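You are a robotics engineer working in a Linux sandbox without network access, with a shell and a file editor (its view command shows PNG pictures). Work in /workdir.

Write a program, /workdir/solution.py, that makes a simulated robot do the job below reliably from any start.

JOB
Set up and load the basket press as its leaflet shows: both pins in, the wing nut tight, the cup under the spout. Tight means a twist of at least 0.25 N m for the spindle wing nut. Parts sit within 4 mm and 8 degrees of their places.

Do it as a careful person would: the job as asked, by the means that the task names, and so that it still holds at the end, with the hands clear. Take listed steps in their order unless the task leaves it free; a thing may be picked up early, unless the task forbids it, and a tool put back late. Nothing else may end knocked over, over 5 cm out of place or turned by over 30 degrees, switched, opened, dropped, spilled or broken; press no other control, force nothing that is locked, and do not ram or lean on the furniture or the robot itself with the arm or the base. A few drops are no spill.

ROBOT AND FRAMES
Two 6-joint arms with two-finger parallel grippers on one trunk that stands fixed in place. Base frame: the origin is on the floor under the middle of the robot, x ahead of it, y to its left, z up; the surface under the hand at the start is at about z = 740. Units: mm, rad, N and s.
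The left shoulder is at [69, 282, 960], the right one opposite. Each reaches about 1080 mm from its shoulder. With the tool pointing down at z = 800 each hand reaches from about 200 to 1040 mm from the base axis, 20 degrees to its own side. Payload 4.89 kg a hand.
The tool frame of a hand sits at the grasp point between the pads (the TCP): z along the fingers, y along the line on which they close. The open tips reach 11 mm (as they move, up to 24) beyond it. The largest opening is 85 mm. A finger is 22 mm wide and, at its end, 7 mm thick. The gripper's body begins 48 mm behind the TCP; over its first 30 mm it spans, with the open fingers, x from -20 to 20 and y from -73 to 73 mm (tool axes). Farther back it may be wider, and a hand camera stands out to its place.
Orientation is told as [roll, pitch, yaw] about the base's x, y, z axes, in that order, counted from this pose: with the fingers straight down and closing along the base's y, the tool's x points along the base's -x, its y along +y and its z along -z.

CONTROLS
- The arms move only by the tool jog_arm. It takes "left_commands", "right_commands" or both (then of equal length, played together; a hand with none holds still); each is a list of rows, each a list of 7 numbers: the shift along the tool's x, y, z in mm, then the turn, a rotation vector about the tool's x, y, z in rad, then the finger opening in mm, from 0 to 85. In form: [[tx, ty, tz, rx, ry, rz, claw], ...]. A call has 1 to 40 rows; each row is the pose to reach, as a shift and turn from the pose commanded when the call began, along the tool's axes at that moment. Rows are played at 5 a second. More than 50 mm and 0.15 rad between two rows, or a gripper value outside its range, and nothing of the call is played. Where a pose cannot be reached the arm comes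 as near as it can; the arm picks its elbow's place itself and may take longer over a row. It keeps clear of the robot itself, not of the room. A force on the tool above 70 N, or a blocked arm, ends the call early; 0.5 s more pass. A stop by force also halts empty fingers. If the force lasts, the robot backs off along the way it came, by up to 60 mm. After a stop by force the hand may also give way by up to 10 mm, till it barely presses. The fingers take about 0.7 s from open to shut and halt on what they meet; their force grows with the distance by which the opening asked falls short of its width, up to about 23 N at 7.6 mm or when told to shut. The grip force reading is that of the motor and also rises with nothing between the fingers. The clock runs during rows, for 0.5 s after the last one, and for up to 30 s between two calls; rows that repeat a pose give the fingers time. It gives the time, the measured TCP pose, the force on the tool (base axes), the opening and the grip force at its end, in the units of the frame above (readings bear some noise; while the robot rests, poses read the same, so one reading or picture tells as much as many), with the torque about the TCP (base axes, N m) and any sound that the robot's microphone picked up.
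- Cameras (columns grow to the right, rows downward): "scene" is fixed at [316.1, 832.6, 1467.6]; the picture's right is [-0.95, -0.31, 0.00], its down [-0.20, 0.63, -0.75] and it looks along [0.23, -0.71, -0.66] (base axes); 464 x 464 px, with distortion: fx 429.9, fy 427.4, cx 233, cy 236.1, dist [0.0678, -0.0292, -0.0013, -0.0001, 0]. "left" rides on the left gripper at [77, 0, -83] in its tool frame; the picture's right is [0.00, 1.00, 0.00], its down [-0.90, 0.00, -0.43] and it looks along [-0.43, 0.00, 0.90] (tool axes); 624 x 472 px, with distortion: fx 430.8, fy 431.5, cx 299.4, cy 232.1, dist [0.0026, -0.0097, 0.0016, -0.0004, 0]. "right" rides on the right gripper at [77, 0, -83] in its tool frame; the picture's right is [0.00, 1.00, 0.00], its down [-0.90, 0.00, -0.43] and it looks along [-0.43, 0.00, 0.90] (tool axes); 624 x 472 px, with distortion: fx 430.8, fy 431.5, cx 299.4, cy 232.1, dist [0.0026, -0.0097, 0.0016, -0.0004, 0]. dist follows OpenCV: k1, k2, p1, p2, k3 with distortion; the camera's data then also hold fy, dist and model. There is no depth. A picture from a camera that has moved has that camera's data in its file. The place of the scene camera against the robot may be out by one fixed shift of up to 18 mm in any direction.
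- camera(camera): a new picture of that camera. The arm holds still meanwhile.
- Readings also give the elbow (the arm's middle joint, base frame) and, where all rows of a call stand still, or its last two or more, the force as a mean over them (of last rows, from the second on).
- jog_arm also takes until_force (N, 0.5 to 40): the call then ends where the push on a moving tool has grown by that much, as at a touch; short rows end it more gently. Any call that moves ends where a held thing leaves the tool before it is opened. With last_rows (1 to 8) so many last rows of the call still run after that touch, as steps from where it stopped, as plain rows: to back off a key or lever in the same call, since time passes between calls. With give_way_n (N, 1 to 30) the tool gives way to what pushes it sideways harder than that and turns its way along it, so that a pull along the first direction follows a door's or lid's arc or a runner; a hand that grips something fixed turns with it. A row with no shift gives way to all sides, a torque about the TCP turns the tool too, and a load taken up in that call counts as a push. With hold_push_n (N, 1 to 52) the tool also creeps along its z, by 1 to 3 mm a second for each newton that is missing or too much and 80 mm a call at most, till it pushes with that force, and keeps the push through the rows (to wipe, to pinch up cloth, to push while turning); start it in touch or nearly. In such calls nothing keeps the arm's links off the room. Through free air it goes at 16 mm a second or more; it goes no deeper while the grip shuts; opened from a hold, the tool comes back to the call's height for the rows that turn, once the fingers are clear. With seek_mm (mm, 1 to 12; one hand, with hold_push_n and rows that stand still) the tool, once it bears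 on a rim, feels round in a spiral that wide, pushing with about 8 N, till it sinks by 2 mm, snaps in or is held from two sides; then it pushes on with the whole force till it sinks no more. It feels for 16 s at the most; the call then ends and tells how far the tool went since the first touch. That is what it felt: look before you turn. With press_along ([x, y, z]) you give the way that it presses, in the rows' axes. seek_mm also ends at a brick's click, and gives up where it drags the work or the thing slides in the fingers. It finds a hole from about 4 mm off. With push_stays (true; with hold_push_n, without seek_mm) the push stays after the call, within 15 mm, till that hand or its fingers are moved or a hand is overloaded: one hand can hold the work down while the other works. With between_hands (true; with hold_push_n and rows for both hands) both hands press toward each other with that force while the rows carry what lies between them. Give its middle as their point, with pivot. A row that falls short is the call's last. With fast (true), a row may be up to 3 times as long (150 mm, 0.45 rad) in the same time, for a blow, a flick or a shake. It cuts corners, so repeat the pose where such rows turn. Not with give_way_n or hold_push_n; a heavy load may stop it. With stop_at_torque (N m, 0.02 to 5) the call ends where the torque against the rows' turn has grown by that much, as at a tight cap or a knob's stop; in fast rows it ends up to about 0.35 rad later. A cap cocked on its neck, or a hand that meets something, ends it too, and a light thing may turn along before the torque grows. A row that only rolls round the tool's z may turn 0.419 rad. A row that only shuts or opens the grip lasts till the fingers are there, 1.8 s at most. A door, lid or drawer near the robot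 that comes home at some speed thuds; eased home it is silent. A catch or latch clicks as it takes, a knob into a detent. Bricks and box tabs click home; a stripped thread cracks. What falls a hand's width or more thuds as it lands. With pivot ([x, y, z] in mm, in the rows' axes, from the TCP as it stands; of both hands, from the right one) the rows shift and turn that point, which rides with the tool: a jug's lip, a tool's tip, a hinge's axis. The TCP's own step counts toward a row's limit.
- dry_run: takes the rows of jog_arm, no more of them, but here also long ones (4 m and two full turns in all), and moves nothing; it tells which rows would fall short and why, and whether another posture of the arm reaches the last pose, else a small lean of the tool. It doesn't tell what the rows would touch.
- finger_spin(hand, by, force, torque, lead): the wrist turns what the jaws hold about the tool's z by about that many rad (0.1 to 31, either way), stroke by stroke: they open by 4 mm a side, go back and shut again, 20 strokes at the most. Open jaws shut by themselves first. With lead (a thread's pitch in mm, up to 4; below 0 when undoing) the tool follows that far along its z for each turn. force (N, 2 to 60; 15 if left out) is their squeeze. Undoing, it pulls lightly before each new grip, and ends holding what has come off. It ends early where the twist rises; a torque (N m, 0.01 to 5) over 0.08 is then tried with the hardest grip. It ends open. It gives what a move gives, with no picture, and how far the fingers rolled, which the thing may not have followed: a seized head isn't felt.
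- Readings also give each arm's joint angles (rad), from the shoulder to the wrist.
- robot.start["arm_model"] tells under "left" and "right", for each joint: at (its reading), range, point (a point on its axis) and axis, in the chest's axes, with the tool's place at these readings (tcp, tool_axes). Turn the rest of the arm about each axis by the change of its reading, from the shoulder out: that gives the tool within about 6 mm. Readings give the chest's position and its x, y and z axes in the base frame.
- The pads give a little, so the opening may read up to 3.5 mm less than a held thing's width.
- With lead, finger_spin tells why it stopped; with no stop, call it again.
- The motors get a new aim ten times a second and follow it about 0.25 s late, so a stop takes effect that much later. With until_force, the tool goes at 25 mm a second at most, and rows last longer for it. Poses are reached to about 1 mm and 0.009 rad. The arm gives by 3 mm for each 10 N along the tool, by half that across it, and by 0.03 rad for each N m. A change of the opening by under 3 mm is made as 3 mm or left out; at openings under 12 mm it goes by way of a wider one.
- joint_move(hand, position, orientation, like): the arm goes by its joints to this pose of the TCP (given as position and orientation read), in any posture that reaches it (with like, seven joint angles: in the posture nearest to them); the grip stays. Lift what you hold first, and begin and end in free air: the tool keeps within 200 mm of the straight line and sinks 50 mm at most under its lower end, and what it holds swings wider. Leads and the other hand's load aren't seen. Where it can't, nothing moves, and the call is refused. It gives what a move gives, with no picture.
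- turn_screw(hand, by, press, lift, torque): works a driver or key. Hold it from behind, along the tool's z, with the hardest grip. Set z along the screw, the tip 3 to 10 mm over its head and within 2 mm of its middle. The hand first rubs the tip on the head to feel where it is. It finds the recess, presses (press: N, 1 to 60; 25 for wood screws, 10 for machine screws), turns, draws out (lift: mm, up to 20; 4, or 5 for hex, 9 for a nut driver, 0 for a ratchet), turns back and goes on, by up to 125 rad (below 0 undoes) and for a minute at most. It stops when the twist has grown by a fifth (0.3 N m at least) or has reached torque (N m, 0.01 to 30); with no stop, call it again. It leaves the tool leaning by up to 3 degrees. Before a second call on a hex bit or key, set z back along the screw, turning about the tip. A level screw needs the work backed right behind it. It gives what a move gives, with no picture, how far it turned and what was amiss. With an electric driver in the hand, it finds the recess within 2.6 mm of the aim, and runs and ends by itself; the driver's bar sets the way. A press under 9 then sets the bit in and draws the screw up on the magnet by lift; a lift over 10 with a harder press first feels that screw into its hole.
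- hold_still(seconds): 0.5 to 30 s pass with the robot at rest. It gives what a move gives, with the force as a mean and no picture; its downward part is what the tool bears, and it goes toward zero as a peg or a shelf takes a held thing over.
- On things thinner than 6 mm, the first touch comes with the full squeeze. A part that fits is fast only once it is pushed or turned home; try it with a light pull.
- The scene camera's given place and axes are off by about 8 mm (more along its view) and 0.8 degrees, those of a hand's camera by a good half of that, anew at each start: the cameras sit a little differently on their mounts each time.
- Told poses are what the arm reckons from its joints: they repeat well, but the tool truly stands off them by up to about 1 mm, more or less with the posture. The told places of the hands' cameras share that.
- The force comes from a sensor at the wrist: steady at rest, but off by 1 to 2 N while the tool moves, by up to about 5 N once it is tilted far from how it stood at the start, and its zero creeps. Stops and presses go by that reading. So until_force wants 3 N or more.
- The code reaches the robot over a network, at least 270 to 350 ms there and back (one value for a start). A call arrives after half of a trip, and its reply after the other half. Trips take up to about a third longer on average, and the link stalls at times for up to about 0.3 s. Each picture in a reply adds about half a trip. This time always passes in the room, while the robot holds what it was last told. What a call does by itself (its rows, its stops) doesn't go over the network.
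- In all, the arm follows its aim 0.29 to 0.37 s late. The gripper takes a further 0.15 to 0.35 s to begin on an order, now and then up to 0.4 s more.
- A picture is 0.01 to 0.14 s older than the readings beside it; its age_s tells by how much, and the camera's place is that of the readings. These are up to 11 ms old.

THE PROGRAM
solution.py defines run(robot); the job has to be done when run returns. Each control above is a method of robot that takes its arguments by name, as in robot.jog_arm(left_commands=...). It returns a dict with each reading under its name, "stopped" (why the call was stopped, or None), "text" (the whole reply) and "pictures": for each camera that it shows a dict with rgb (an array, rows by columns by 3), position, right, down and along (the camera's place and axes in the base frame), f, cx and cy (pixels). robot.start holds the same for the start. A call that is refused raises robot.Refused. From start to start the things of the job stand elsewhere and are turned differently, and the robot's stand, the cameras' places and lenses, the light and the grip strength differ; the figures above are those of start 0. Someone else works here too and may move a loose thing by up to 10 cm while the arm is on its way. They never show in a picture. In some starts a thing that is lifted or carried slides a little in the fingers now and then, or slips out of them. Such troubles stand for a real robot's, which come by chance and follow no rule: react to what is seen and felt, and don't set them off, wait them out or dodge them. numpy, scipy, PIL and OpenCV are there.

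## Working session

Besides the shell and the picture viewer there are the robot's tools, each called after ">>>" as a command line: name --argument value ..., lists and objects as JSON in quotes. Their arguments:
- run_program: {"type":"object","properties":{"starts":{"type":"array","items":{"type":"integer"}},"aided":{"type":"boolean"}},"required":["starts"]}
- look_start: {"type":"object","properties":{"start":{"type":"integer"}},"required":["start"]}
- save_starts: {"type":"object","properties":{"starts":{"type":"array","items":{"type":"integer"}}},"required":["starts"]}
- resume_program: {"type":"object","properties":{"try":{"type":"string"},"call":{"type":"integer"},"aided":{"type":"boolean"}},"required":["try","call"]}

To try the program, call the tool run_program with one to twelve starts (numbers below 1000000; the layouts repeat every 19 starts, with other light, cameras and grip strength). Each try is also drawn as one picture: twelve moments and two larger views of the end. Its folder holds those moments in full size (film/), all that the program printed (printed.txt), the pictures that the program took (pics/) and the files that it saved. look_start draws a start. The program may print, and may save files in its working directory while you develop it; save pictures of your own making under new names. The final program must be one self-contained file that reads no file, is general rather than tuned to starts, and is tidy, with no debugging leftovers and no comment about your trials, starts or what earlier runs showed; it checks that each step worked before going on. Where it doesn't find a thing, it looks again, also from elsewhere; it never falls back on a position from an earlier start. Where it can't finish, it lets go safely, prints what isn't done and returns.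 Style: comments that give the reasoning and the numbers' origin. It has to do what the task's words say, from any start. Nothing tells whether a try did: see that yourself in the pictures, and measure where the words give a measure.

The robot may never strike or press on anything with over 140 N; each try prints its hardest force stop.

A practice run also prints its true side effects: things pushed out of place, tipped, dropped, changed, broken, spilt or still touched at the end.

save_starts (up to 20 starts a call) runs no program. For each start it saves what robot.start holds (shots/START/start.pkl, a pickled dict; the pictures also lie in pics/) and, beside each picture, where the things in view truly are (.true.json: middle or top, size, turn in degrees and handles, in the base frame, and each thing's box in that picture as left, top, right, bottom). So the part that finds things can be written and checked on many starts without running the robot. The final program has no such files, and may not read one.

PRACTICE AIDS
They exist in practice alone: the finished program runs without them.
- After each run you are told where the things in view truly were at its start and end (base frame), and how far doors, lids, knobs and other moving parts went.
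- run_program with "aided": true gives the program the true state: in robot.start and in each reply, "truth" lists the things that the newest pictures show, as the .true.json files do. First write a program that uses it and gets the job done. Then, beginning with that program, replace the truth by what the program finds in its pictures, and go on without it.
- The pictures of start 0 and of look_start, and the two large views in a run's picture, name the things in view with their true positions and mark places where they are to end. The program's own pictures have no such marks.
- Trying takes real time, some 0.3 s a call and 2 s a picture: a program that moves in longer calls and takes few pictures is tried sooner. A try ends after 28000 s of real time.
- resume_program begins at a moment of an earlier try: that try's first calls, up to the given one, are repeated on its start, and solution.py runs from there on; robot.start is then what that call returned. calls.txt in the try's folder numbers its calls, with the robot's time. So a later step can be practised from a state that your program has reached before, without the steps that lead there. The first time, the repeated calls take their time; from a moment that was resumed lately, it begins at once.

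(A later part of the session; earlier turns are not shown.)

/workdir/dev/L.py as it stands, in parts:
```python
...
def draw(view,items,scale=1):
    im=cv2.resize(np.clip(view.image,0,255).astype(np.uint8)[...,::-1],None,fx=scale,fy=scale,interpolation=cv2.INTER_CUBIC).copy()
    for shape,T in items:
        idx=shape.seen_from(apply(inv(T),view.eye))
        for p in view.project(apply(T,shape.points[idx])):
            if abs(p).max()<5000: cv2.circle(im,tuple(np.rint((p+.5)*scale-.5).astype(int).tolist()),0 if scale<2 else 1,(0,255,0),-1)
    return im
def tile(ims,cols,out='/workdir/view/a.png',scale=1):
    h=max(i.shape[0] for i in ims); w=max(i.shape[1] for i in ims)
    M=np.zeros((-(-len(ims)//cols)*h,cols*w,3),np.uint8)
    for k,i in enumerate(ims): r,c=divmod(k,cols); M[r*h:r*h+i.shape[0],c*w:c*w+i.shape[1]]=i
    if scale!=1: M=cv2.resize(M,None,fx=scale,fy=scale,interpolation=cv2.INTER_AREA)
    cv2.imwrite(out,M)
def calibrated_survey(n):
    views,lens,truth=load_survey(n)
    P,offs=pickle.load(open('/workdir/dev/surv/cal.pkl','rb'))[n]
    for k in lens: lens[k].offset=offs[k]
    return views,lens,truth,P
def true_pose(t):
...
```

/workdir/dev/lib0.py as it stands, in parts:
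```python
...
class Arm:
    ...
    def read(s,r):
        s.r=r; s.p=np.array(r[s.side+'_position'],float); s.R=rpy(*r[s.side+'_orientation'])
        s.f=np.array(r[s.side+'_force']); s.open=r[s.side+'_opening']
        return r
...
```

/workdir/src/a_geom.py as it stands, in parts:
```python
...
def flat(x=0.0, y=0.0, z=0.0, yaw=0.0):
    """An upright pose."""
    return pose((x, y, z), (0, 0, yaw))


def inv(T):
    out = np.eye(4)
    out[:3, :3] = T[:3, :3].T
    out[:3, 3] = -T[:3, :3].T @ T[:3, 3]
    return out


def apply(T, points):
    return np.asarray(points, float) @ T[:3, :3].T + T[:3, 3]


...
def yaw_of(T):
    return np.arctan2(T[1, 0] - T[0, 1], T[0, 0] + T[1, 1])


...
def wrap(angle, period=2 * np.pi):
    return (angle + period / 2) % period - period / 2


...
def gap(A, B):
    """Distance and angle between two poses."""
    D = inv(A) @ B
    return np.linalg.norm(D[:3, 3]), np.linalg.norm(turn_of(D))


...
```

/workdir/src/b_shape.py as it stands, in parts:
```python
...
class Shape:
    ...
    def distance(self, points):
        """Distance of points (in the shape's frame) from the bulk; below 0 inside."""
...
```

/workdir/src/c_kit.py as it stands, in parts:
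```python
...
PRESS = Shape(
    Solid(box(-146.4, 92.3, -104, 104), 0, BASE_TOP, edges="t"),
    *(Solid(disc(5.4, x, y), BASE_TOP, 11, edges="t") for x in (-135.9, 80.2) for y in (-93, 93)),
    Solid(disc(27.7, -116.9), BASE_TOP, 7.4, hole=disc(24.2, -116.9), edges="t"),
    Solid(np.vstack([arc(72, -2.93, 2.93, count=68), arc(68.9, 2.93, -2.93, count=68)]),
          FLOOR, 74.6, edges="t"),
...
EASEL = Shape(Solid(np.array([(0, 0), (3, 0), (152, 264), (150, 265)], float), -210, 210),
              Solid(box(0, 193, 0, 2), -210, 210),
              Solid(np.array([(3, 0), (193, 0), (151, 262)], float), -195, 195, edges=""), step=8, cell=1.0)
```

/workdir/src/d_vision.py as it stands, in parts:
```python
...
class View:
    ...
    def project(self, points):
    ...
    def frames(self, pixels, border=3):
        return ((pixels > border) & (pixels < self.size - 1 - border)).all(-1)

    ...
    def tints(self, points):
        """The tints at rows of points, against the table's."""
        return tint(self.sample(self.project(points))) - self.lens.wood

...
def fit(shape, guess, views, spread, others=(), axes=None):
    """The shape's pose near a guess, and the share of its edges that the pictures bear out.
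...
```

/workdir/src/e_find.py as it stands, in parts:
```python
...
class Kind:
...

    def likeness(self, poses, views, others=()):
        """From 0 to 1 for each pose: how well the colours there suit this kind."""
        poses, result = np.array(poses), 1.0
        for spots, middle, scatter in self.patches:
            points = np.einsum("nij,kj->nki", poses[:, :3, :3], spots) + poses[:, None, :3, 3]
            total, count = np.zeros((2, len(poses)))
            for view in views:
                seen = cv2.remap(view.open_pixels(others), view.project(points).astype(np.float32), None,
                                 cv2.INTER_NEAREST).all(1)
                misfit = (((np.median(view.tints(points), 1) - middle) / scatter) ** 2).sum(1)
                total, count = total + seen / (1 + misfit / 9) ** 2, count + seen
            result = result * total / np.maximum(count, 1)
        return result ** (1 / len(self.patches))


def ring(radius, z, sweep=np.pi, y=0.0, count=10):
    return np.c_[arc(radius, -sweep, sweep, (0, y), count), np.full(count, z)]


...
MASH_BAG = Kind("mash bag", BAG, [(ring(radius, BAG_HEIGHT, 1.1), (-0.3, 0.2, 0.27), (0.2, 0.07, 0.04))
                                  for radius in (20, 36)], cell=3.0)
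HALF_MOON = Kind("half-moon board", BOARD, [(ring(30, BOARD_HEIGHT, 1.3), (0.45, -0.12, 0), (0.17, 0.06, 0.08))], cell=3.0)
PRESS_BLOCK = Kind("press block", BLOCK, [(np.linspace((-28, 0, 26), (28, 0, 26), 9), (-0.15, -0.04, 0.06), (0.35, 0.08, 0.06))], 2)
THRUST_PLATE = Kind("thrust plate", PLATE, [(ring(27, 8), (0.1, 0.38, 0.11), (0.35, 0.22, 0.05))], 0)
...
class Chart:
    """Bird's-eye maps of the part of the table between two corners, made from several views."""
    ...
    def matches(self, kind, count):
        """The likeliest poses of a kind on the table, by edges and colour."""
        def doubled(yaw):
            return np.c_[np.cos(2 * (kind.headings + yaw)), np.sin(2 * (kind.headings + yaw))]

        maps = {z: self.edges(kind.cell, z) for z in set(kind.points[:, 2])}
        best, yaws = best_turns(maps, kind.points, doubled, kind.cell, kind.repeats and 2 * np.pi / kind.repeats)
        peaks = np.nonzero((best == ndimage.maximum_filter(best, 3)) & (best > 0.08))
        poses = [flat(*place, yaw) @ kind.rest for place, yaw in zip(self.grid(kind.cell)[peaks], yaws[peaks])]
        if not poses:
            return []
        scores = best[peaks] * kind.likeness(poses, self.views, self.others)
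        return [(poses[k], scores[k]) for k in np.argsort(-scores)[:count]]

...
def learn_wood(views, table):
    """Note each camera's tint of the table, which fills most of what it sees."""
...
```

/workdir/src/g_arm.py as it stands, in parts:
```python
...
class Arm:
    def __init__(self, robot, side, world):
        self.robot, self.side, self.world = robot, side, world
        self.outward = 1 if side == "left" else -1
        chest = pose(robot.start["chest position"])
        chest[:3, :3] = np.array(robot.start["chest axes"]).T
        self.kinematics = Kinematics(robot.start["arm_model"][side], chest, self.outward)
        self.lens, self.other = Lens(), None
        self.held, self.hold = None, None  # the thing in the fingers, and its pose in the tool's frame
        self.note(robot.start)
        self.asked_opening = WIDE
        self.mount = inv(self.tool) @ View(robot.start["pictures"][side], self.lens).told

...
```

```bash
cd /workdir; cat > dev/t7.py <<'E'
exec(open('/workdir/dev/L.py').read())
KS={'silver-hooped basket half':SILVER_HALF,'black-hooped basket half':BLACK_HALF,
'mash bag':MASH_BAG,'half-moon board':HALF_MOON,'thrust plate':THRUST_PLATE,
'spindle wing nut':WING_NUT,'must cup':MUST_CUP,'basket pin':BASKET_PIN,'pin block':PIN_HOLDER,'press block':PRESS_BLOCK}
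res={k:[] for k in KS}
def overlap(shape,T,others):
    pts=apply(T,shape.points[::5])
    return any((s.distance(apply(inv(U),pts))<-2).mean()>0.1 or (shape.distance(apply(inv(T)@U,s.points[::5]))<-2).mean()>0.1 for s,U in others)
for n in map(int,sys.argv[1:]):
    views,lens,truth,P=calibrated_survey(n); t=time.time(); learn_wood(views,740)
    E=[(EASEL,flat(*t['centre'][:2],740,np.radians(t['yaw']+90))@EASEL_REST) for t in truth if 'leaflet' in t['name']]
    ch=Chart(views[:-1],(250,-650),(1150,650),740,E)
    O=E+[(PRESS,P)]
    for name,K in KS.items():
        m=ch.matches(K,80)
        tp=[true_pose(t_) for t_ in truth if t_['name']==name]
        def err(T):
            return min((np.linalg.norm(apply(T,K.shape.middle)[:2]-apply(U,K.shape.middle)[:2]),abs(wrap(yaw_of(T@inv(K.rest))-yaw_of(U@inv(K.rest)),2*np.pi/K.repeats)) if K.repeats else 0) for U in tp)
        tried=[];out=[]
        for T,s in m:
            if len(tried)>=10 or s<0.4*m[0][1]: break
            if any(gap(T,U)[0]<10 and gap(T,U)[1]<0.3 for U in tried) or overlap(K.shape,T,O): continue
            tried.append(T)
            U,sup=fit(K.shape,T,ch.views,(2.5,2.5,.01,1e-5,1e-5,.1 if K.repeats else 1e-5),O)
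            out.append((U,sup,K.likeness([U],ch.views,E)[0]))
        out.sort(key=lambda o:-o[1]*o[2]**.5)
        fin=[]
        for o in out:
            if all(np.linalg.norm(apply(o[0],K.shape.middle)-apply(f[0],K.shape.middle))>25 for f in fin): fin.append(o)
        O+=[(K.shape,f[0]) for f in fin[:len(tp)]]
        res[name].append(f"{n}:"+' '.join(f"{'*' if err(T)[0]<3.5 and err(T)[1]<.08 else '(%.0f,%.2f)'%err(T) if err(T)[0]<30 else ''}{s*100:.0f}/{l*100:.0f}" for T,s,l in fin[:len(tp)+1]))
    print(n,round(time.time()-t),end='; ')
print()
for k,v in res.items(): print(k,' | '.join(v))
E
export OMP_NUM_THREADS=1 OPENBLAS_NUM_THREADS=1; (python dev/t7.py 0 1 2 3 4 5 6 7 8 9 > /tmp/a.txt &  python dev/t7.py 10 11 12 13 14 15 16 17 18 > /tmp/b.txt; wait); cat /tmp/a.txt /tmp/b.txt
```

```text
0 28; 1 28; 2 25; 3 27; 4 25; 5 25; 6 28; 7 29; 8 28; 9 27; 
silver-hooped basket half 0:*76/85 | 1:*65/87 39/99 | 2:*71/84 18/46 | 3:*68/83 | 4:*67/82 | 5:*67/83 | 6:*75/91 19/67 | 7:*71/91 | 8:*62/87 | 9:*81/79
black-hooped basket half 0:*73/95 53/28 | 1:*64/91 18/31 | 2:*66/90 10/41 | 3:*64/84 38/41 | 4:*60/98 18/83 | 5:*61/93 19/78 | 6:*67/66 26/73 | 7:59/27 18/80 | 8:*63/91 19/96 | 9:*68/94 20/84
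mash bag 0:*62/97 *59/80 (24,3.14)39/93 | 1:*54/92 *48/89 (27,3.07)34/59 | 2:(4,0.04)56/93 (14,0.31)23/82 (24,0.16)18/50 | 3:*48/94 *47/89 (24,0.05)17/89 | 4:*50/97 *47/89 | 5:*45/92 *40/87 (27,2.95)26/89 | 6:*53/95 *51/93 | 7:*49/96 *48/92 | 8:*71/90 (4,0.01)60/96 30/67 | 9:*66/88 *57/81 35/82
half-moon board 0:*81/74 *77/66 38/60 | 1:*68/82 *61/88 38/89 | 2:*79/97 *81/91 32/69 | 3:*68/73 *74/50 36/61 | 4:*79/86 *78/71 42/59 | 5:*84/98 *78/88 38/83 | 6:*84/94 *80/81 41/66 | 7:*78/68 *69/63 30/81 | 8:*65/86 *57/68 34/68 | 9:*71/84 *56/70 32/72
thrust plate 0:*75/49 37/68 | 1:*74/61 43/92 | 2:*75/49 36/98 | 3:*74/35 43/33 | 4:*87/70 42/97 | 5:*81/98 | 6:*76/75 42/91 | 7:*72/58 34/93 | 8:*65/73 | 9:*57/62 43/36
spindle wing nut 0:*71/84 41/75 | 1:*72/97 44/76 | 2:*71/79 31/85 | 3:*64/64 40/76 | 4:*75/92 35/94 | 5:*72/81 35/82 | 6:*72/95 38/88 | 7:*65/86 35/82 | 8:*57/77 39/75 | 9:*52/77 41/73
must cup 0:*67/96 | 1:*66/94 | 2:*60/97 | 3:*58/98 | 4:*59/88 34/76 | 5:*55/91 32/66 | 6:*68/94 | 7:*72/90 | 8:*69/88 | 9:*69/89
basket pin 0:*64/71 *67/57 | 1:*66/80 *62/79 54/17 | 2:*65/76 *60/67 | 3:*63/82 *65/62 | 4:*75/64 *67/59 52/34 | 5:*75/72 *65/61 | 6:*69/86 (2,0.09)56/74 | 7:*56/84 *62/65 | 8:*55/65 *50/70 63/31 | 9:*52/47 48/48 (4,0.02)55/35
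pin block 0:*73/62 41/74 | 1:*71/96 34/98 | 2:*72/77 40/78 | 3:*66/59 39/70 | 4:*80/79 36/95 | 5:*77/91 | 6:*81/88 23/61 | 7:*74/61 42/71 | 8:*37/73 (24,0.04)24/77 | 9:*43/69 28/67
press block 0:*75/72 *75/59 51/87 | 1:*73/69 *62/84 56/78 | 2:*74/84 *63/71 48/84 | 3:*75/64 *70/70 51/63 | 4:*74/68 *70/65 55/92 | 5:*71/70 46/81 46/79 | 6:*69/78 *70/64 48/80 | 7:*62/96 *64/68 48/80 | 8:*71/77 *57/75 45/93 | 9:*52/61 39/99 (4,0.00)45/65
10 29; 11 27; 12 26; 13 25; 14 26; 15 27; 16 27; 17 27; 18 29; 
silver-hooped basket half 10:26/60 21/63 | 11:*67/94 | 12:*68/81 | 13:*67/89 | 14:*69/93 17/98 | 15:*71/87 17/100 | 16:*77/89 | 17:*66/96 14/96 | 18:*73/90 29/76
black-hooped basket half 10:*65/74 18/91 | 11:*64/85 20/73 | 12:24/38 16/32 | 13:*60/79 15/76 | 14:*68/91 17/74 | 15:*71/87 26/47 | 16:*74/84 19/43 | 17:*63/79 16/28 | 18:*70/95 19/91
mash bag 10:*61/91 *47/92 | 11:(6,0.06)42/82 *42/79 (27,0.03)18/46 | 12:*51/90 *51/88 (29,3.11)30/89 | 13:*44/93 *42/91 (26,3.03)24/80 | 14:*53/91 (28,0.03)31/87 | 15:*59/92 *52/81 (26,3.04)31/72 | 16:*60/95 *58/95 (26,3.06)30/86 | 17:*44/89 (7,0.24)32/94 (25,0.12)23/90 | 18:*52/91 *48/81 (29,2.94)30/90
half-moon board 10:*84/94 *73/92 34/77 | 11:*75/79 *71/65 38/76 | 12:*82/88 *86/80 34/74 | 13:*83/79 *77/81 38/79 | 14:*65/79 *61/70 38/76 | 15:*81/83 *84/71 41/85 | 16:*79/87 *78/74 38/67 | 17:*82/86 *79/83 36/62 | 18:*85/80 *82/81 40/88
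thrust plate 10:*75/69 | 11:*68/77 | 12:*77/81 | 13:*73/68 | 14:*59/56 46/34 | 15:*78/47 43/94 | 16:*81/51 36/89 | 17:*76/77 | 18:*85/86
spindle wing nut 10:*67/86 46/61 | 11:*67/62 34/73 | 12:*72/85 38/92 | 13:*65/88 39/86 | 14:*68/86 36/92 | 15:*69/78 34/81 | 16:*76/84 41/91 | 17:*67/91 33/96 | 18:*74/72 45/75
must cup 10:*69/95 42/83 | 11:*64/91 | 12:*65/96 | 13:*49/96 25/40 | 14:*64/95 | 15:*64/91 | 16:*74/87 | 17:*60/71 34/63 | 18:*68/81 37/87
basket pin 10:*63/88 *59/89 | 11:*60/70 *56/74 46/9 | 12:*69/71 (2,3.13)68/71 48/8 | 13:*69/71 *66/75 39/16 | 14:*58/85 (1,0.11)51/68 | 15:*60/71 *63/54 54/35 | 16:*70/79 *65/76 | 17:*73/78 *64/93 | 18:*71/76 *63/65 63/36
pin block 10:*69/89 27/75 | 11:*69/72 (28,0.00)35/75 | 12:*79/86 26/35 | 13:*76/85 21/18 | 14:*61/78 35/83 | 15:*75/97 | 16:*77/80 41/82 | 17:*79/72 40/83 | 18:*79/88 35/29
press block 10:*73/95 *60/78 41/82 | 11:*75/78 *71/73 44/91 | 12:*67/74 *68/57 39/60 | 13:*65/92 *68/62 39/64 | 14:*55/71 *50/73 30/97 | 15:*74/54 46/84 47/75 | 16:*74/78 *69/76 40/89 | 17:*74/84 *72/78 44/92 | 18:*80/71 *76/59 55/78
```

```bash
cd /workdir; cat > dev/t8.py <<'E'
exec(open('/workdir/dev/L.py').read())
KS={'silver':SILVER_HALF,'black':BLACK_HALF,'mash':MASH_BAG,'press block':PRESS_BLOCK,'basket pin':BASKET_PIN}
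rows=[]
for n,name,idx in((7,'black',0),(10,'silver',0),(12,'black',0),(14,'mash',0),(14,'mash',1),(17,'mash',0),(17,'mash',1),(5,'press block',0),(5,'press block',1),(15,'press block',0),(15,'press block',1)):
    views,lens,truth,P=calibrated_survey(n)
    t=[t for t in truth if t['name'].startswith(name)][idx]; T=true_pose(t); K=KS[name]; ims=[]
    for v in views[:-1]:
        p=v.project(apply(T,K.shape.middle))
        if v.frames(p,-20):
            im=np.pad(draw(v,[(K.shape,T)]),((130,130),(130,130),(0,0))); u,w=p.astype(int)+130
            ims.append(im[w-85:w+85,u-85:u+85])
    print(n,name,t['centre'],len(ims))
    rows+= (ims+[np.zeros((170,170,3),np.uint8)]*5)[:5]
tile(rows,10)
E
python dev/t8.py
```

```text
7 black [663.0, 368.0, 776.0] 4
10 silver [628.0, 230.0, 776.0] 5
12 black [890.0, 473.0, 776.0] 1
14 mash [592.0, 460.0, 766.0] 3
14 mash [413.0, 142.0, 766.0] 4
17 mash [416.0, 160.0, 766.0] 4
17 mash [358.0, 283.0, 766.0] 3
5 press block [753.0, -264.0, 753.0] 6
5 press block [641.0, -194.0, 753.0] 5
15 press block [442.0, -265.0, 753.0] 4
15 press block [323.0, -256.0, 753.0] 3
```

View /workdir/view/a.png

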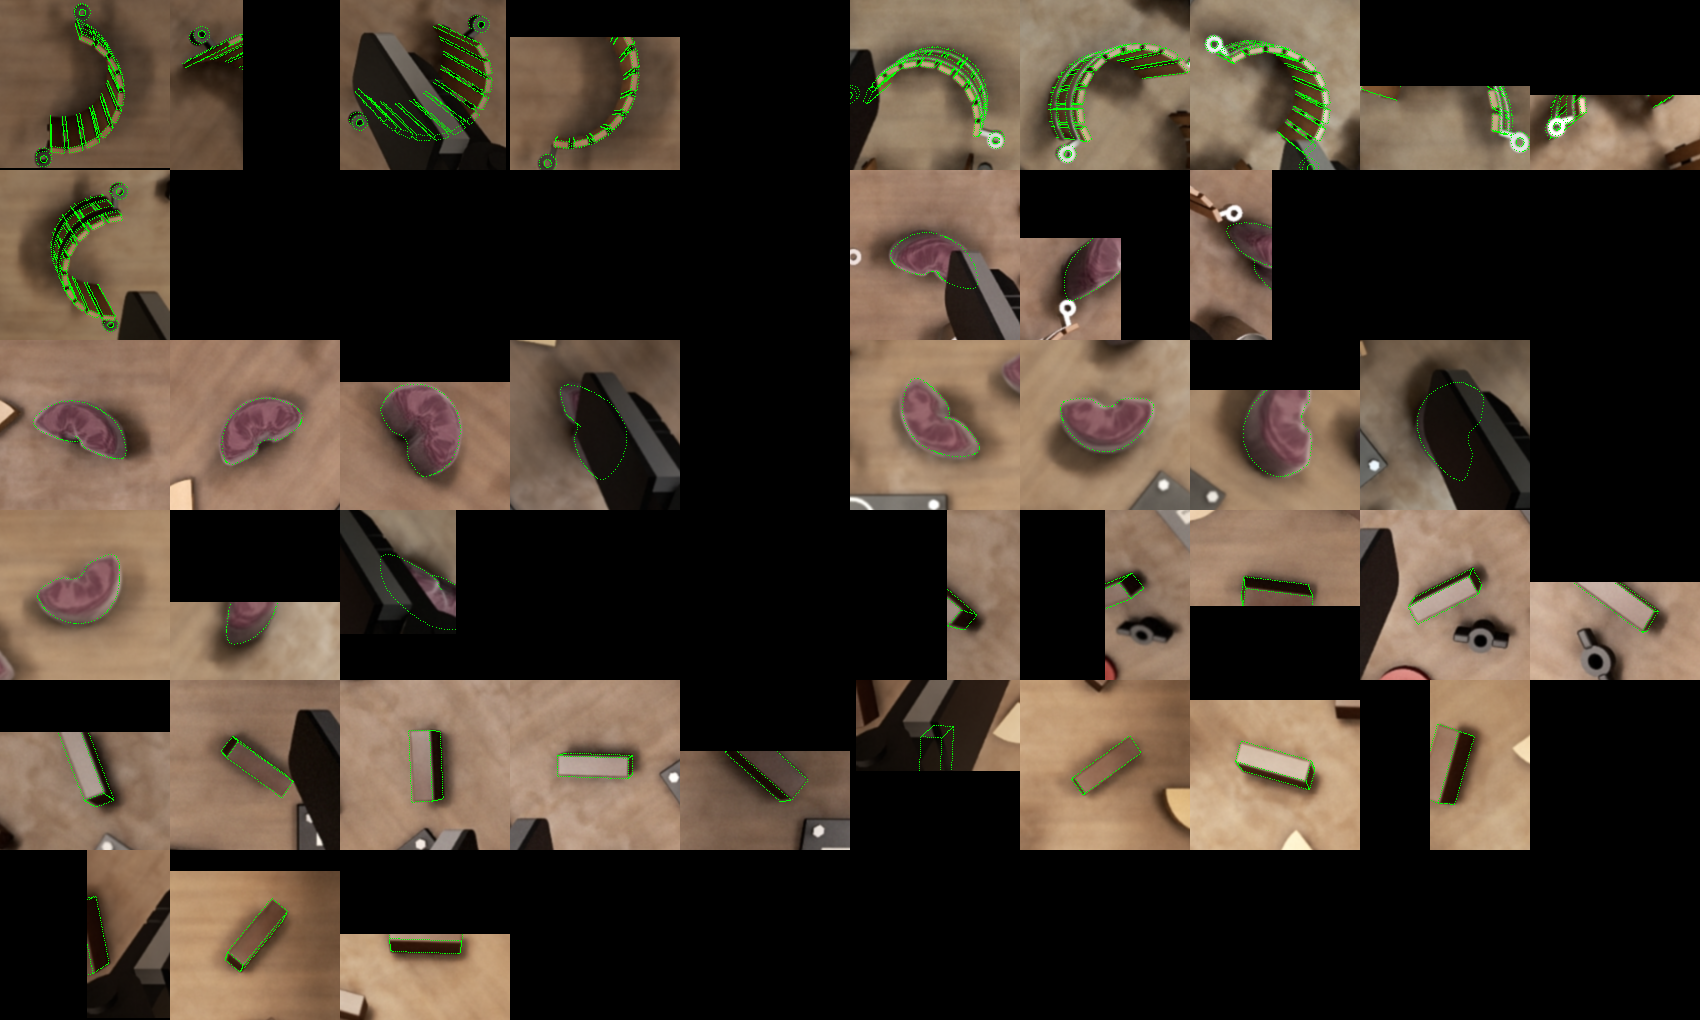

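```bash
cd /workdir; python - <<'E'
s=open('/workdir/src/e_find.py').read()
a=s.index('    def likeness(self'); b=s.index('def ring(')
s=s[:a]+'''    def likeness(self, poses, views, masks):
        """From 0 to 1 for each pose: how well the colours there suit this kind."""
        poses, result = np.array(poses), 1.0
        for spots, middle, scatter in self.patches:
            points = np.einsum("nij,kj->nki", poses[:, :3, :3], spots) + poses[:, None, :3, 3]
            total, count = 0.03, 0.1  # what no view shows is in doubt
            for view, mask in zip(views, masks):
                seen = cv2.remap(mask, view.project(points).astype(np.float32), None, cv2.INTER_NEAREST)
                misfit = (((view.tints(points) - middle) / scatter) ** 2).sum(2)
                total, count = total + (seen / (1 + misfit / 12) ** 2).mean(1), count + seen.mean(1)
            result = result * total / count
        return result ** (1 / len(self.patches))


'''+s[b:]
s=s.replace("kind.likeness(poses, self.views, self.others)","kind.likeness(poses, self.views, self.masks)")
s=s.replace('''[(np.linspace((-28, 0, 26), (28, 0, 26), 9), (-0.15, -0.04, 0.06), (0.35, 0.08, 0.06))], 2)''',
'''[(np.linspace((-28, 0, 26), (28, 0, 26), 9), (-0.1, -0.05, 0.07), (0.4, 0.09, 0.06))]
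                   + [(np.linspace((-30, y, 0), (30, y, 0), 9), (-0.2, 0, 0), (0.4, 0.06, 0.06)) for y in (-30, 30)], 2)''')
open('/workdir/src/e_find.py','w').write(s)
s=open('/workdir/dev/t7.py').read()
s=s.replace("K.likeness([U],ch.views,E)","K.likeness([U],ch.views,ch.masks)").replace("(2.5,2.5,.01,1e-5,1e-5,.1 if","(*(2*[5 if K is MASH_BAG else 2.5]),.01,1e-5,1e-5,.15 if").replace("m=ch.matches(K,80)","m=ch.matches(K,200)")
s=s.replace("""print(k,' | '.join(v))""","""print(k[:14],' | '.join(x for x,ok in v if not ok),'min',np.min([ok for x,ok in v if ok],0),'maxfalse',np.max([ok for x,ok in v if ok],0)[-1].round(2))""")
s=s.replace('''res[name].append(f"{n}:"''','''good=len(fin)>=len(tp) and all(err(f[0])[0]<3.5 and err(f[0])[1]<.1 for f in fin[:len(tp)]) and (min(f[1] for f in fin[:len(tp)]),min(f[2] for f in fin[:len(tp)]),fin[len(tp)-1][1]*fin[len(tp)-1][2]**.5,max([f[1]*f[2]**.5 for f in fin[len(tp):]],default=0))
        res[name].append((f"{n}:"''').replace("for T,s,l in fin[:len(tp)+1]))","for T,s,l in fin[:len(tp)+1]),good))")
open('/workdir/dev/t7.py','w').write(s)
import pickle
st=pickle.load(open('/workdir/shots/0/start.pkl','rb')); print(st['arm_model']['left']['range'],st['arm_model']['right']['range'])
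E
export OMP_NUM_THREADS=1 OPENBLAS_NUM_THREADS=1; (python dev/t7.py 0 1 2 3 4 5 6 7 8 9 > /tmp/a.txt &  python dev/t7.py 10 11 12 13 14 15 16 17 18 > /tmp/b.txt; wait); cat /tmp/a.txt /tmp/b.txt
```

```text
[[-2.96706, 2.96706], [-1.65806, 1.95477], [0.0, 0.0], [0.03491, 2.86234], [-1.15192, 4.76475], [-2.96706, 2.96706], [-3.05433, 3.05433]] [[-2.96706, 2.96706], [-1.65806, 1.95477], [0.0, 0.0], [0.03491, 2.86234], [-1.15192, 4.76475], [-2.96706, 2.96706], [-3.05433, 3.05433]]
0 23; 1 20; 2 21; 3 20; 4 20; 5 21; 6 21; 7 21; 8 23; 9 24; 
silver-hooped   min [0.62 0.78 0.57 0.  ] maxfalse 0.23
black-hooped b  min [0.6  0.69 0.53 0.1 ] maxfalse 0.43
mash bag 2:(3,0.08)60/71 (4,0.00)49/84 (28,3.10)25/57 | 8:*71/83 (4,0.01)61/82 min [0.4  0.77 0.35 0.  ] maxfalse 0.24
half-moon boar  min [0.56 0.55 0.48 0.27] maxfalse 0.35
thrust plate  min [0.57 0.41 0.48 0.  ] maxfalse 0.34
spindle wing n  min [0.53 0.66 0.44 0.3 ] maxfalse 0.36
must cup  min [0.55 0.71 0.5  0.  ] maxfalse 0.3
basket pin 9:49/53 *52/48 (4,0.02)55/34 min [0.5  0.6  0.41 0.  ] maxfalse 0.43
pin block  min [0.37 0.68 0.33 0.  ] maxfalse 0.31
press block 9:*52/76 (4,0.00)45/82 46/72 min [0.57 0.71 0.53 0.  ] maxfalse 0.43
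10 24; 11 21; 12 22; 13 20; 14 22; 15 21; 16 23; 17 22; 18 23; 
silver-hooped   min [0.66 0.74 0.59 0.  ] maxfalse 0.29
black-hooped b  min [0.6  0.6  0.52 0.  ] maxfalse 0.34
mash bag 11:(4,0.09)55/78 *42/76 | 14:*54/84 (4,0.08)52/77 min [0.39 0.75 0.35 0.  ] maxfalse 0.23
half-moon boar  min [0.61 0.67 0.54 0.29] maxfalse 0.36
thrust plate  min [0.59 0.54 0.46 0.  ] maxfalse 0.39
spindle wing n  min [0.65 0.7  0.56 0.28] maxfalse 0.35
must cup  min [0.49 0.65 0.42 0.  ] maxfalse 0.33
basket pin 12:*69/65 (2,3.13)68/62 48/13 | 14:*58/74 (1,0.11)52/64 63/41 min [0.54 0.55 0.45 0.  ] maxfalse 0.43
pin block  min [0.61 0.77 0.56 0.  ] maxfalse 0.32
press block  min [0.5  0.7  0.45 0.31] maxfalse 0.4
```

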